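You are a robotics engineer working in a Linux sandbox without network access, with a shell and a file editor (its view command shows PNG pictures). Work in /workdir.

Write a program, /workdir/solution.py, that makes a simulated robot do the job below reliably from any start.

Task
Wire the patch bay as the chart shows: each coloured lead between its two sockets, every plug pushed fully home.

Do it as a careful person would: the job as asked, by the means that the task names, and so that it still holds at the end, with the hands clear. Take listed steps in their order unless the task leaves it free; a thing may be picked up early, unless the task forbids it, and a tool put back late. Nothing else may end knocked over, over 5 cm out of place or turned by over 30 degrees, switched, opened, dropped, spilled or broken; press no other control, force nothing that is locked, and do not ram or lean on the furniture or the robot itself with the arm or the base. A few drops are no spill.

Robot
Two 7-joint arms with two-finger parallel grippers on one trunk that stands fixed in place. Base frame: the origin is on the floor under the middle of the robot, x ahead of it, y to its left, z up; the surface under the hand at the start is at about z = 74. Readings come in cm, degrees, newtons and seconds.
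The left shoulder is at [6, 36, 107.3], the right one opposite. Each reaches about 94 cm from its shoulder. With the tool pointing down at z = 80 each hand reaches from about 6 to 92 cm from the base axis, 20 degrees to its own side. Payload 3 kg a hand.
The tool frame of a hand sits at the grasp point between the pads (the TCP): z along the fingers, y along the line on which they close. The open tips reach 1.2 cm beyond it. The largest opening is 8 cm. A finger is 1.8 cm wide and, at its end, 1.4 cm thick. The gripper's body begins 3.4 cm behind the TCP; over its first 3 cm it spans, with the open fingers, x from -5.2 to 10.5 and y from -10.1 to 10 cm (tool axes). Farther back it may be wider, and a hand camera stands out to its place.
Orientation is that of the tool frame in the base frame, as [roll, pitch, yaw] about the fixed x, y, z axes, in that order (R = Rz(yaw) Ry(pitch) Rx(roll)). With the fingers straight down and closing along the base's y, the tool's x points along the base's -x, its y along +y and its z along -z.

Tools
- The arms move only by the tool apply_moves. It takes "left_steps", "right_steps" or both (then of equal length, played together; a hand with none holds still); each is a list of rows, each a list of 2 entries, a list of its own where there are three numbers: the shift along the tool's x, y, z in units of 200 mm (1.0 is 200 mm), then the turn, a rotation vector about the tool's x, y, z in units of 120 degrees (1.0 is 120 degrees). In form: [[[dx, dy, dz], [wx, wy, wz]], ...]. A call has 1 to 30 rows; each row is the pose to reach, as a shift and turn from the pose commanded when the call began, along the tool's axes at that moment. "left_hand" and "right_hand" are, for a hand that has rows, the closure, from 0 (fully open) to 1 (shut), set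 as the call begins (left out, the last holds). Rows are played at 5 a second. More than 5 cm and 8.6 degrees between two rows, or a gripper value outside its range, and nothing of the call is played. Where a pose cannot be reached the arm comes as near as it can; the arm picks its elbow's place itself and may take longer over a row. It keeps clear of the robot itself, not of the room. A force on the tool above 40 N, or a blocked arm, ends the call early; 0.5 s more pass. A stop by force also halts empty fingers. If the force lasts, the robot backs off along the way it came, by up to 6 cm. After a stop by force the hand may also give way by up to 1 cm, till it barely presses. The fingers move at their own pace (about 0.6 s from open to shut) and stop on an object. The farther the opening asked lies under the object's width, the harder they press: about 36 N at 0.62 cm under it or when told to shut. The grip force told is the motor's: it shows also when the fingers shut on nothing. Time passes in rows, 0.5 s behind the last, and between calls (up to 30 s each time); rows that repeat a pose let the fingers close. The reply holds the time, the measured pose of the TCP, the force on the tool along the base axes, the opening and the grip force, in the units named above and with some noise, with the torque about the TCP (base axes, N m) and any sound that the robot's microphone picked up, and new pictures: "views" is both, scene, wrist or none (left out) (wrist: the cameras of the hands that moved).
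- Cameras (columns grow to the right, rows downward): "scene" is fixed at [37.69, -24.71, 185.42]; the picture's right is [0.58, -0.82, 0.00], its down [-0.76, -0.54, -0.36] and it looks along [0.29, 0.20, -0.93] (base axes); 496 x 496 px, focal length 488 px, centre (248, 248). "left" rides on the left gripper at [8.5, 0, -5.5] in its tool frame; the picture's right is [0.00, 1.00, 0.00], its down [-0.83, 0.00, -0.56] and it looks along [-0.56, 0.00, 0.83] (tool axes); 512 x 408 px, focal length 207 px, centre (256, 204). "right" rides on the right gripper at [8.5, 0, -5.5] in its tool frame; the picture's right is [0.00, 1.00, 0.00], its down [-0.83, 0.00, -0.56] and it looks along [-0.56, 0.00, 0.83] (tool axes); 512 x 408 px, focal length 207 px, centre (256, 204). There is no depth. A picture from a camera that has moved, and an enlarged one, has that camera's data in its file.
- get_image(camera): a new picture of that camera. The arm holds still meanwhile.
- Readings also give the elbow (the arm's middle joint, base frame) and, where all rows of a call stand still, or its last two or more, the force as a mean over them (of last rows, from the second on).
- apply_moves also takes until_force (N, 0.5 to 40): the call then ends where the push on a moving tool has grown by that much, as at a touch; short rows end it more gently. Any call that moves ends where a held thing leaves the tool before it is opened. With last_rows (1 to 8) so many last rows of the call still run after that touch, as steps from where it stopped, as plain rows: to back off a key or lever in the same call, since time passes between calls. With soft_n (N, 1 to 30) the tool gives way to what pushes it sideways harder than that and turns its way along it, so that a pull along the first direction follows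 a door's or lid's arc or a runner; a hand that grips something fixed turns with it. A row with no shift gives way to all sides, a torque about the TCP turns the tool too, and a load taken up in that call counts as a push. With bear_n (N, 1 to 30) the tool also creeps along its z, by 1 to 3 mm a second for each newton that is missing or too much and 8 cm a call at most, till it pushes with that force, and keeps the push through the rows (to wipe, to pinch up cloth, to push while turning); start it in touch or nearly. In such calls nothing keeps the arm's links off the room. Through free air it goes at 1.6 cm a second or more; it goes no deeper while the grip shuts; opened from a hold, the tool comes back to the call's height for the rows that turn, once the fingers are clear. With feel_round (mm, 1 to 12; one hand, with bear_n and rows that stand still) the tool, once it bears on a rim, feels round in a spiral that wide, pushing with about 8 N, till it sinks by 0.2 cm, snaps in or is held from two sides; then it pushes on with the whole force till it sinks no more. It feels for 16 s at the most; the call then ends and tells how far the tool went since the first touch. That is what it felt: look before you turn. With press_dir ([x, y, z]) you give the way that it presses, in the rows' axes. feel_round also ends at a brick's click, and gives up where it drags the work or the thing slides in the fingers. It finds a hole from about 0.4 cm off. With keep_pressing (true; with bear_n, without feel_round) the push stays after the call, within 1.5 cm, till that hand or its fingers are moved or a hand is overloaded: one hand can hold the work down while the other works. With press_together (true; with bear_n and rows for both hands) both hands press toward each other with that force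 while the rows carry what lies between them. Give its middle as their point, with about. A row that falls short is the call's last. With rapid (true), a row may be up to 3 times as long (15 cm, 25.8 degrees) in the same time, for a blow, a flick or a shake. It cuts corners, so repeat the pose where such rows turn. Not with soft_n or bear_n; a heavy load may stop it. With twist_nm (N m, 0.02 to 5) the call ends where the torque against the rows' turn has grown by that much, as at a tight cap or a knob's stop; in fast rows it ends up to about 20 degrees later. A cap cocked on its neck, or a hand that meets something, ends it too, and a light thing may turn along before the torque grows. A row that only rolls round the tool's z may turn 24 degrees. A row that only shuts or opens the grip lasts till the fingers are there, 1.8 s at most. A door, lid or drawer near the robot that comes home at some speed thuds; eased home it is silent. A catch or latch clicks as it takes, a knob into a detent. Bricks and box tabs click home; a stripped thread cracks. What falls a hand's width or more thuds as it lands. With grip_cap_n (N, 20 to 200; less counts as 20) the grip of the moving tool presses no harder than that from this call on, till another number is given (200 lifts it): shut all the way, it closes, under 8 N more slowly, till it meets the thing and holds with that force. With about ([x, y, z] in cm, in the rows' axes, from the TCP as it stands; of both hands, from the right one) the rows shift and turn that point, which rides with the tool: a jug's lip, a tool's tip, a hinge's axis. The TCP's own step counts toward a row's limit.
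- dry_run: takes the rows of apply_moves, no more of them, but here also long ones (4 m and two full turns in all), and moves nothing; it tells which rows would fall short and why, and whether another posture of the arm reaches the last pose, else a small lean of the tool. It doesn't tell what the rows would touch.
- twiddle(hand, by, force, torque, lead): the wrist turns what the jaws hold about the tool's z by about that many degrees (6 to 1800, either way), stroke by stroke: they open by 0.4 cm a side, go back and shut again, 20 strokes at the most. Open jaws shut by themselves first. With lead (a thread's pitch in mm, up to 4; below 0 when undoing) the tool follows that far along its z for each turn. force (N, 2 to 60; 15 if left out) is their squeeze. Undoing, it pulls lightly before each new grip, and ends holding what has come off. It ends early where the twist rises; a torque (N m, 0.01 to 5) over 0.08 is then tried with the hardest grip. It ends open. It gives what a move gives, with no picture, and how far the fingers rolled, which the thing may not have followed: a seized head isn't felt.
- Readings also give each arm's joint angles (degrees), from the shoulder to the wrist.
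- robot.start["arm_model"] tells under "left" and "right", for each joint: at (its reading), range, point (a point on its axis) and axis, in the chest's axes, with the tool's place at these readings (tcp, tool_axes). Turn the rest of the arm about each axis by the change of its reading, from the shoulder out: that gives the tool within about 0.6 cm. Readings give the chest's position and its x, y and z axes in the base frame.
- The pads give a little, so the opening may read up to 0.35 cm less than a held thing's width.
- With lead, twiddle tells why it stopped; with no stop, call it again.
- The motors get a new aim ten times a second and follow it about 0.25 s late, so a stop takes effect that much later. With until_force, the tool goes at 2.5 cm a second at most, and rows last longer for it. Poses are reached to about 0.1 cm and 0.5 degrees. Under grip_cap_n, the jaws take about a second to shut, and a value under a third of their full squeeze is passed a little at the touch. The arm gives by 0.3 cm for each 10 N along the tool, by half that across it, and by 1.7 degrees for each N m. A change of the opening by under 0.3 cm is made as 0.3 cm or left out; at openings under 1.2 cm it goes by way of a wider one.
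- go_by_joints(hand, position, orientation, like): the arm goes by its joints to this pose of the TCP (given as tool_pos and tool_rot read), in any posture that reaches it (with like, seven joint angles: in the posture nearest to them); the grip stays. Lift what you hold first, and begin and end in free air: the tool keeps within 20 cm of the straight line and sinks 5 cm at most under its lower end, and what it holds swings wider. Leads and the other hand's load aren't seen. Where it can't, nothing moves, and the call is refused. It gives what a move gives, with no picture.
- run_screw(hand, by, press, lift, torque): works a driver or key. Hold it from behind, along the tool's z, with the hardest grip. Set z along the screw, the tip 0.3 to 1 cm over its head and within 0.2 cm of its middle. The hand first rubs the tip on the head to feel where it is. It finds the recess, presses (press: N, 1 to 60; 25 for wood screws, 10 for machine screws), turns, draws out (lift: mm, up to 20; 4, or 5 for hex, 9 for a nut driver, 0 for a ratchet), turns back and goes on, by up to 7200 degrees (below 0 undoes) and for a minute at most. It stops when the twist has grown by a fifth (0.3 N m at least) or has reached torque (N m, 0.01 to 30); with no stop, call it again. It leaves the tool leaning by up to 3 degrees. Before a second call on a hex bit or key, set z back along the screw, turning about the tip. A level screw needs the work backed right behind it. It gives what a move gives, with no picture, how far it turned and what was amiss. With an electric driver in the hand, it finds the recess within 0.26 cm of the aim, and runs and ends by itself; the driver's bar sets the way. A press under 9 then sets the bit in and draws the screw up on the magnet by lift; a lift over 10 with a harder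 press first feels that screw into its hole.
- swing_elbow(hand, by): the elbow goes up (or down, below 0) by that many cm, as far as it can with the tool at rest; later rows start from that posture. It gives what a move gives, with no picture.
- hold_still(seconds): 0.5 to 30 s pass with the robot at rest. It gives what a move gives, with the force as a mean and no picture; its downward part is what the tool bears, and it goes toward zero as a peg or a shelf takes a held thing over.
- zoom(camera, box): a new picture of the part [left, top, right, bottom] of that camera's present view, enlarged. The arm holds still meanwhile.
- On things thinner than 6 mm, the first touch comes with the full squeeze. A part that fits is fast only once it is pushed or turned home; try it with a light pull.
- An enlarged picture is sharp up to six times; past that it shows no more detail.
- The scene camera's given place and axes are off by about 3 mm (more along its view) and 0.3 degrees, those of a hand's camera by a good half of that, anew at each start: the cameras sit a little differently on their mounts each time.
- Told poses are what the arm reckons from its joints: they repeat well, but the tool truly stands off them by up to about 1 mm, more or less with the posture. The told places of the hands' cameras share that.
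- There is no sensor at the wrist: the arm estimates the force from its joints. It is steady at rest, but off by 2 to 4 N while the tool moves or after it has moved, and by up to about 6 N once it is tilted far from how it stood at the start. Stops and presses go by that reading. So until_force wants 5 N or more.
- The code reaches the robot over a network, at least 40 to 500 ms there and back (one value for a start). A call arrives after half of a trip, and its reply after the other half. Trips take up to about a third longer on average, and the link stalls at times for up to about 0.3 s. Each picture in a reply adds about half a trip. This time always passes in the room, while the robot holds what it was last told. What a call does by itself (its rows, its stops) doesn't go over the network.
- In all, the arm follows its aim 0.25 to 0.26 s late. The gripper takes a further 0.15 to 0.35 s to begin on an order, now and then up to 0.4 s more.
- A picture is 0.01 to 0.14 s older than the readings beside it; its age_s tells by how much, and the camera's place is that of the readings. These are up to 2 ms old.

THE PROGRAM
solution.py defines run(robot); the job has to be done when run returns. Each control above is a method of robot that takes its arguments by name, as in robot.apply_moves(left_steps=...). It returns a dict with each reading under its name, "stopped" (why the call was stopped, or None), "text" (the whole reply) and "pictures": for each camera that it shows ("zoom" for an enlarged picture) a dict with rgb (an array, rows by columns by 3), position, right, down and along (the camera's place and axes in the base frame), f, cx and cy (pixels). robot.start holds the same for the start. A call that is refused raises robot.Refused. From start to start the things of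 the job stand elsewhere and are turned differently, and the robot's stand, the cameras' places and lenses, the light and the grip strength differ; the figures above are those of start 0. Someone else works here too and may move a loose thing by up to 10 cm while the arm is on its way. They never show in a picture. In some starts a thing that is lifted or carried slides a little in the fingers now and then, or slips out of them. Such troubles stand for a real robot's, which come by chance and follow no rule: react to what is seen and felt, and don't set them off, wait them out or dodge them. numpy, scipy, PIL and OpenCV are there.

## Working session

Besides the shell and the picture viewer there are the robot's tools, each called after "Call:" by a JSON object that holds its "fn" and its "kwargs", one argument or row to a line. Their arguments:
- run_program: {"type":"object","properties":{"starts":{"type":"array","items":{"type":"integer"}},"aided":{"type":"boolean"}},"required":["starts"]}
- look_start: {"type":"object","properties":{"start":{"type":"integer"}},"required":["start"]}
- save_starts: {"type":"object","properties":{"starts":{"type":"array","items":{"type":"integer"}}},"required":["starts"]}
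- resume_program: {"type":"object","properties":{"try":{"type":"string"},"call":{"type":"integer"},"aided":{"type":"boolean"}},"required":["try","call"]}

Start 0 reads:
time: 0.0
left_tool_pos: [53.57, 17.88, 109.77]
left_tool_rot: [-179.9, 0.0, -179.7]
left_force: [0.0, 0.0, 0.0]
left_moment: [0.0, 0.0, 0.0]
left_gripper_width: 8.0
left_grasp_force: 0.0
left_joint angles: [15.7, -7.8, 4.9, 123.5, 0.9, 64.2, 20.4]
left_elbow: [9.49, 34.3, 139.7]
right_tool_pos: [54.68, -37.53, 109.96]
right_tool_rot: [180.0, 0.0, 180.0]
right_force: [0.0, 0.0, 0.0]
right_moment: [0.0, 0.0, 0.0]
right_gripper_width: 8.0
right_grasp_force: 0.1
right_joint angles: [-0.3, -11.6, -1.4, 127.3, -0.3, 64.3, -1.6]
right_elbow: [7.69, -36.22, 139.88]
chest position: [0.0, 0.0, 107.3]
chest axes: [[1.0, 0.0, 0.0], [0.0, 1.0, 0.0], [0.0, 0.0, 1.0]]
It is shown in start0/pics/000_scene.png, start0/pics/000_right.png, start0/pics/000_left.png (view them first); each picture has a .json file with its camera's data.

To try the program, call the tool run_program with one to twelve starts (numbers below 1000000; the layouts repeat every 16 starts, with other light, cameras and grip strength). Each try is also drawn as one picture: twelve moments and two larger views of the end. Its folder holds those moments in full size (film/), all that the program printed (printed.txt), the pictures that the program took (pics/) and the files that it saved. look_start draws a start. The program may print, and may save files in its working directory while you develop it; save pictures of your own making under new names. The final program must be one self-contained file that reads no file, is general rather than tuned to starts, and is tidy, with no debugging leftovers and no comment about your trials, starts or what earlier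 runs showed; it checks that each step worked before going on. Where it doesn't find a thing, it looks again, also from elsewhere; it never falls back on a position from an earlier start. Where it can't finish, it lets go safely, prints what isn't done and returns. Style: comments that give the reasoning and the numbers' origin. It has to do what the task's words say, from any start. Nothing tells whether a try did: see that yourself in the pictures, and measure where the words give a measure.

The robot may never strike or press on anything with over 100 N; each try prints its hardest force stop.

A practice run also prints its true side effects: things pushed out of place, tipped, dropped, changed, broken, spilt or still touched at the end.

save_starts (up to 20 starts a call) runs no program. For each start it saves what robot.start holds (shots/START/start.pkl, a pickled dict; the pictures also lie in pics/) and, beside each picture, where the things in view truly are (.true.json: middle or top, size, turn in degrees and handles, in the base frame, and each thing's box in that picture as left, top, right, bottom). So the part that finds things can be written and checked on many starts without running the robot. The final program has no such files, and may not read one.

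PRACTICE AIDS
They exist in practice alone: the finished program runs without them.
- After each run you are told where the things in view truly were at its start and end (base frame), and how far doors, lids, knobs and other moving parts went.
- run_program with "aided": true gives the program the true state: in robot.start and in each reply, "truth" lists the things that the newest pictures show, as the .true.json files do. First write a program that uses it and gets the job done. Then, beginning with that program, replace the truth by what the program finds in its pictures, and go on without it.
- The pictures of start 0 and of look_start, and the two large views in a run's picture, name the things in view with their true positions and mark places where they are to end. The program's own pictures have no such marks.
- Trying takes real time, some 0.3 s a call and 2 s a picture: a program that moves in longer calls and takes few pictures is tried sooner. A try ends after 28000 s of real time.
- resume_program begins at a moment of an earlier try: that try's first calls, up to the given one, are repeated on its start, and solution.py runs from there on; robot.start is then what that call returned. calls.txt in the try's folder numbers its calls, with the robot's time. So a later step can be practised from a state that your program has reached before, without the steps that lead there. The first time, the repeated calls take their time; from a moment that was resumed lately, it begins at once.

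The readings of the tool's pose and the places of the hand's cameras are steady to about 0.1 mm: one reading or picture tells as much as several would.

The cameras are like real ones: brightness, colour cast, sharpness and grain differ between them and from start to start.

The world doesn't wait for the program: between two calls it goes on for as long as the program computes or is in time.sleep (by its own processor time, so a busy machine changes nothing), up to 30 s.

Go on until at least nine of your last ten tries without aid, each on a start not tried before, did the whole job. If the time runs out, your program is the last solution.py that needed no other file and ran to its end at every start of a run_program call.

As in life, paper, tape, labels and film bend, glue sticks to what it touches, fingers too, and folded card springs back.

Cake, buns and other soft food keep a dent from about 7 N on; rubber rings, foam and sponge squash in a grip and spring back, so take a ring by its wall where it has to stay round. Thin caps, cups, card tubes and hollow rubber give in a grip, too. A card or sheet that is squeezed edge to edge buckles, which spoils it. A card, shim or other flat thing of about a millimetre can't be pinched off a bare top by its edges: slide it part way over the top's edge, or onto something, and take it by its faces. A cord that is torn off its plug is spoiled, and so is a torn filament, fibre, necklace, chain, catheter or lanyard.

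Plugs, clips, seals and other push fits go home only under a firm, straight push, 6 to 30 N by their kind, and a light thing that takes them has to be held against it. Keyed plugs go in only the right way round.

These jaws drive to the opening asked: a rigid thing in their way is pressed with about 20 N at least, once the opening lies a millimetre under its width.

```bash
cd /workdir; ls -laR . | head -50; for f in start0/pics/*.json; do echo $f; cat $f; echo; done; nproc; python3 -V
```

```text
.:
total 16
drwxr-xr-x  4 agent agent 4096 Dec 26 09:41 .
drwxr-xr-x 22 root  root  4096 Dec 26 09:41 ..
drwxr-xr-x  2 agent agent 4096 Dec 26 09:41 pics
drwxr-xr-x  3 agent agent 4096 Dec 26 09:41 start0

./pics:
total 8
drwxr-xr-x 2 agent agent 4096 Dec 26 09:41 .
drwxr-xr-x 4 agent agent 4096 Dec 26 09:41 ..

./start0:
total 12
drwxr-xr-x 3 agent agent 4096 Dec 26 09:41 .
drwxr-xr-x 4 agent agent 4096 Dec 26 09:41 ..
drwxr-xr-x 2 agent agent 4096 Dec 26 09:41 pics

./start0/pics:
total 940
drwxr-xr-x 2 agent agent   4096 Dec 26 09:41 .
drwxr-xr-x 3 agent agent   4096 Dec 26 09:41 ..
-rw-r--r-- 1 agent agent    192 Jan  1  1970 000_left.json
-rw-r--r-- 1 agent agent 292815 Jan  1  1970 000_left.png
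-rw-r--r-- 1 agent agent    192 Jan  1  1970 000_right.json
-rw-r--r-- 1 agent agent 292923 Jan  1  1970 000_right.png
-rw-r--r-- 1 agent agent    197 Jan  1  1970 000_scene.json
-rw-r--r-- 1 agent agent 351660 Jan  1  1970 000_scene.png
start0/pics/000_left.json
{"position": [45.06, 17.89, 115.37], "right": [-0.0046, 1.0, -0.0028], "down": [0.827, 0.0054, 0.5622], "along": [0.5622, 0.0003, -0.827], "f": 206.8, "cx": 256.0, "cy": 204.0, "age_s": 0.049}
start0/pics/000_right.json
{"position": [46.19, -37.59, 115.56], "right": [0.0, 1.0, -0.0005], "down": [0.8274, 0.0003, 0.5617], "along": [0.5617, -0.0004, -0.8274], "f": 206.8, "cx": 256.0, "cy": 204.0, "age_s": 0.034}
start0/pics/000_scene.json
{"position": [37.69, -24.71, 185.42], "right": [0.5758, -0.8176, 0.0], "down": [-0.7642, -0.5382, -0.3554], "along": [0.2906, 0.2046, -0.9347], "f": 487.5, "cx": 248.0, "cy": 248.0, "age_s": 0.026}
2
Python 3.13.15
```

View /workdir/start0/pics/000_scene.png

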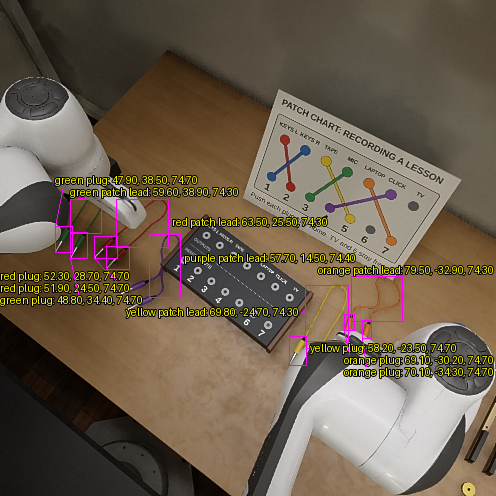

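View /workdir/start0/pics/000_left.png

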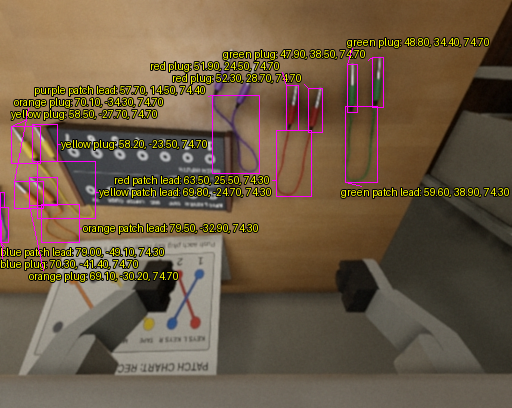

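View /workdir/start0/pics/000_right.png

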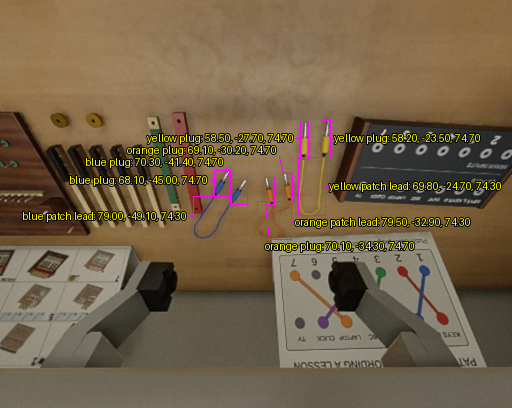

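Call:
{"fn": "save_starts", "kwargs": {
  "starts": [0,1,2,3,4,5,6,7,8,9,10,11,12,13,14,15]
}}

```text
shots/0: start.pkl, pics/000_scene.true.json, pics/000_right.true.json, pics/000_left.true.json
shots/1: start.pkl, pics/000_scene.true.json, pics/000_right.true.json, pics/000_left.true.json
shots/2: start.pkl, pics/000_scene.true.json, pics/000_right.true.json, pics/000_left.true.json
shots/3: start.pkl, pics/000_scene.true.json, pics/000_right.true.json, pics/000_left.true.json
shots/4: start.pkl, pics/000_scene.true.json, pics/000_right.true.json, pics/000_left.true.json
shots/5: start.pkl, pics/000_scene.true.json, pics/000_right.true.json, pics/000_left.true.json
shots/6: start.pkl, pics/000_scene.true.json, pics/000_right.true.json, pics/000_left.true.json
shots/7: start.pkl, pics/000_scene.true.json, pics/000_right.true.json, pics/000_left.true.json
shots/8: start.pkl, pics/000_scene.true.json, pics/000_right.true.json, pics/000_left.true.json
shots/9: start.pkl, pics/000_scene.true.json, pics/000_right.true.json, pics/000_left.true.json
shots/10: start.pkl, pics/000_scene.true.json, pics/000_right.true.json, pics/000_left.true.json
shots/11: start.pkl, pics/000_scene.true.json, pics/000_right.true.json, pics/000_left.true.json
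shots/12: start.pkl, pics/000_scene.true.json, pics/000_right.true.json, pics/000_left.true.json
shots/13: start.pkl, pics/000_scene.true.json, pics/000_right.true.json, pics/000_left.true.json
shots/14: start.pkl, pics/000_scene.true.json, pics/000_right.true.json, pics/000_left.true.json
shots/15: start.pkl, pics/000_scene.true.json, pics/000_right.true.json, pics/000_left.true.json
```

```bash
cd /workdir; ls -R shots/0; cat shots/0/pics/000_scene.true.json; echo; python3 -c "
import pickle
d=pickle.load(open('shots/0/start.pkl','rb'))
for k,v in d.items():
    if k=='pictures':
        for c,p in v.items(): print(c,{kk:(vv.shape if kk=='rgb' else vv) for kk,vv in p.items()})
    else: print(k,repr(v))
"; pip list 2>/dev/null
```

```text
shots/0:
pics
start.pkl

shots/0/pics:
000_left.json
000_left.png
000_left.true.json
000_right.json
000_right.png
000_right.true.json
000_scene.json
000_scene.png
000_scene.true.json
{"time_s": 0.0, "things": [{"name": "red patch lead", "centre": [63.5, 25.5, 74.3], "corners": [[69.5, 23.2, 74.2], [70.2, 26.2, 74.2], [55.7, 28.4, 74.7], [55.3, 24.2, 74.7]], "top_z": 74.7, "box": [116, 199, 168, 247]}, {"name": "red plug", "centre": [52.3, 28.7, 74.7], "size": [1.4, 1.4, 7.3], "yaw": -66.0, "tilt": 90, "foot_top_z": [74.0, 75.4], "box": [94, 236, 117, 258]}, {"name": "red plug", "centre": [51.9, 24.5, 74.7], "size": [1.4, 1.4, 7.3], "yaw": -88.0, "tilt": 90, "foot_top_z": [74.0, 75.4], "box": [106, 246, 129, 269]}, {"name": "blue patch lead", "centre": [79.0, -49.1, 74.3], "corners": [[83.5, -53.7, 74.2], [85.1, -51.3, 74.2], [73.2, -43.2, 74.7], [71.1, -46.8, 74.7]], "top_z": 74.7}, {"name": "blue plug", "centre": [70.3, -41.4, 74.7], "size": [1.4, 1.4, 7.3], "yaw": -20.0, "tilt": 90, "foot_top_z": [74.0, 75.4]}, {"name": "blue plug",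 "centre": [68.1, -45.0, 74.7], "size": [1.4, 1.4, 7.3], "yaw": 50.0, "tilt": 90, "foot_top_z": [74.0, 75.4]}, {"name": "yellow patch lead", "centre": [69.8, -24.7, 74.3], "corners": [[61.9, -27.4, 74.7], [76.7, -25.3, 74.2], [76.5, -22.7, 74.2], [61.6, -23.2, 74.7]], "top_z": 74.7, "box": [305, 285, 348, 341]}, {"name": "yellow plug", "centre": [58.2, -23.5, 74.7], "size": [1.4, 1.4, 7.3], "yaw": 62.0, "tilt": 90, "foot_top_z": [74.0, 75.4], "box": [289, 336, 306, 365]}, {"name": "yellow plug", "centre": [58.5, -27.7, 74.7], "size": [1.4, 1.4, 7.3], "yaw": 83.0, "tilt": 90, "foot_top_z": [74.0, 75.4]}, {"name": "green patch lead", "centre": [59.6, 38.9, 74.3], "corners": [[52.2, 35.2, 74.7], [66.3, 38.3, 74.2], [66.2, 41.5, 74.2], [51.3, 39.3, 74.7]], "top_z": 74.7, "box": [70, 199, 101, 233]}, {"name": "green plug", "centre": [47.9, 38.5, 74.7], "size": [1.4, 1.4, 7.3], "yaw": 80.0, "tilt": 90, "foot_top_z": [74.0, 75.4], "box": [55, 226, 72, 252]}, {"name": "green plug", "centre": [48.8, 34.4, 74.7], "size": [1.4, 1.4, 7.3], "yaw": -66.0, "tilt": 90, "foot_top_z": [74.0, 75.4], "box": [70, 232, 87, 258]}, {"name": "orange patch lead", "centre": [79.5, -32.9, 74.3], "corners": [[83.2, -36.4, 74.2], [84.8, -30.8, 74.2], [72.4, -29.4, 74.7], [73.4, -33.5, 74.7]], "top_z": 74.7, "box": [351, 276, 402, 321]}, {"name": "orange plug", "centre": [69.1, -30.2, 74.7], "size": [1.4, 1.4, 7.3], "yaw": 97.0, "tilt": 90, "foot_top_z": [74.0, 75.4], "box": [344, 314, 354, 330]}, {"name": "orange plug", "centre": [70.1, -34.3, 74.7], "size": [1.4, 1.4, 7.3], "yaw": 98.0, "tilt": 90, "foot_top_z": [74.0, 75.4], "box": [362, 320, 371, 338]}, {"name": "purple patch lead", "centre": [57.7, 14.5, 74.4], "corners": [[50.1, 10.6, 74.7], [64.5, 15.8, 74.2], [63.9, 18.0, 74.2], [49.6, 10.8, 74.7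]], "top_z": 74.7, "box": [149, 234, 180, 297]}]}
stopped None
text 'time: 0.0\nleft_tool_pos: [53.57, 17.88, 109.77]\nleft_tool_rot: [-179.9, 0.0, -179.7]\nleft_force: [0.0, 0.0, 0.0]\nleft_moment: [0.0, 0.0, 0.0]\nleft_gripper_width: 8.0\nleft_grasp_force: 0.0\nleft_joint angles: [15.7, -7.8, 4.9, 123.5, 0.9, 64.2, 20.4]\nleft_elbow: [9.49, 34.3, 139.7]\nright_tool_pos: [54.68, -37.53, 109.96]\nright_tool_rot: [180.0, 0.0, 180.0]\nright_force: [0.0, 0.0, 0.0]\nright_moment: [0.0, 0.0, 0.0]\nright_gripper_width: 8.0\nright_grasp_force: 0.1\nright_joint angles: [-0.3, -11.6, -1.4, 127.3, -0.3, 64.3, -1.6]\nright_elbow: [7.69, -36.22, 139.88]\nchest position: [0.0, 0.0, 107.3]\nchest axes: [[1.0, 0.0, 0.0], [0.0, 1.0, 0.0], [0.0, 0.0, 1.0]]'
time 0.0
left_tool_pos [53.57, 17.88, 109.77]
left_tool_rot [-179.9, 0.0, -179.7]
left_force [0.0, 0.0, 0.0]
left_moment [0.0, 0.0, 0.0]
left_gripper_width 8.0
left_grasp_force 0.0
left_joint angles [15.7, -7.8, 4.9, 123.5, 0.9, 64.2, 20.4]
left_elbow [9.49, 34.3, 139.7]
right_tool_pos [54.68, -37.53, 109.96]
right_tool_rot [180.0, 0.0, 180.0]
right_force [0.0, 0.0, 0.0]
right_moment [0.0, 0.0, 0.0]
right_gripper_width 8.0
right_grasp_force 0.1
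right_joint angles [-0.3, -11.6, -1.4, 127.3, -0.3, 64.3, -1.6]
right_elbow [7.69, -36.22, 139.88]
chest position [0.0, 0.0, 107.3]
chest axes [[1.0, 0.0, 0.0], [0.0, 1.0, 0.0], [0.0, 0.0, 1.0]]
scene {'position': array([ 37.69, -24.71, 185.42]), 'right': array([ 0.5758, -0.8176,  0.    ]), 'down': array([-0.7642, -0.5382, -0.3554]), 'along': array([ 0.2906,  0.2046, -0.9347]), 'f': 487.5, 'cx': 248.0, 'cy': 248.0, 'age_s': 0.026, 'rgb': (496, 496, 3)}
right {'position': array([ 46.19, -37.59, 115.56]), 'right': array([ 0.e+00,  1.e+00, -5.e-04]), 'down': array([8.274e-01, 3.000e-04, 5.617e-01]), 'along': array([ 5.617e-01, -4.000e-04, -8.274e-01]), 'f': 206.8, 'cx': 256.0, 'cy': 204.0, 'age_s': 0.034, 'rgb': (408, 512, 3)}
left {'position': array([ 45.06,  17.89, 115.37]), 'right': array([-0.0046,  1.    , -0.0028]), 'down': array([0.827 , 0.0054, 0.5622]), 'along': array([ 5.622e-01,  3.000e-04, -8.270e-01]), 'f': 206.8, 'cx': 256.0, 'cy': 204.0, 'age_s': 0.049, 'rgb': (408, 512, 3)}
arm_model {'left': {'at': [15.68, -7.8, 4.94, 123.52, 0.89, 64.19, 20.44], 'range': [[-164.0, 164.0], [-99.0, 99.0], [-164.0, 164.0], [6.0, 174.0], [-164.0, 164.0], [-33.0, 179.0], [-209.0, 119.0]], 'point': [[6.0, 36.0, 0.0], [6.0, 36.0, 0.0], [1.87, 37.16, 31.31], [9.52, 34.27, 32.42], [45.3, 20.96, 23.17], [45.3, 20.96, 23.17], [53.56, 17.9, 12.48]], 'axis': [[0.0, 0.0, -1.0], [0.2703, 0.9628, 0.0], [0.1306, -0.0367, -0.9908], [0.3513, 0.9362, 0.0117], [-0.8451, 0.3117, 0.4344], [0.345, 0.9386, -0.0023], [-0.0002, 0.0026, 1.0]], 'slides': [False, False, False, False, False, False, False], 'tcp': [53.56, 17.87, 2.48], 'tool_axes': [[-1.0, -0.0045, -0.0002], [-0.0045, 1.0, -0.0026], [0.0002, -0.0026, -1.0]]}, 'right': {'at': [-0.34, -11.56, -1.38, 127.32, -0.32, 64.25, -1.55], 'range': [[-164.0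, 164.0], [-99.0, 99.0], [-164.0, 164.0], [6.0, 174.0], [-164.0, 164.0], [-33.0, 179.0], [-209.0, 119.0]], 'point': [[6.0, -36.0, 0.0], [6.0, -36.0, 0.0], [-0.33, -35.96, 30.96], [7.75, -36.21, 32.61], [45.9, -37.29, 23.35], [45.9, -37.29, 23.35], [54.69, -37.53, 12.65]], 'axis': [[0.0, 0.0, 1.0], [0.0059, 1.0, 0.0], [-0.2004, 0.0012, 0.9797], [0.0295, 0.9996, 0.0048], [0.9003, -0.0244, -0.4346], [0.0271, 0.9996, -0.0001], [-0.0002, -0.0001, -1.0]], 'slides': [False, False, False, False, False, False, False], 'tcp': [54.69, -37.53, 2.65], 'tool_axes': [[-1.0, 0.0, 0.0002], [0.0, 1.0, -0.0001], [-0.0002, -0.0001, -1.0]]}}
```

```bash
cd /workdir; mkdir -p v; python3 -c "
import pickle,numpy as np
from PIL import Image
ims=[pickle.load(open(f'shots/{i}/start.pkl','rb'))['pictures']['scene']['rgb'] for i in range(16)]
for k in range(2):
  a=np.vstack([np.hstack(ims[k*8+r*4:k*8+r*4+4]) for r in range(2)])
  Image.fromarray(a).save(f'v/scenes{k}.png')
"
```

```text
(no output)
```

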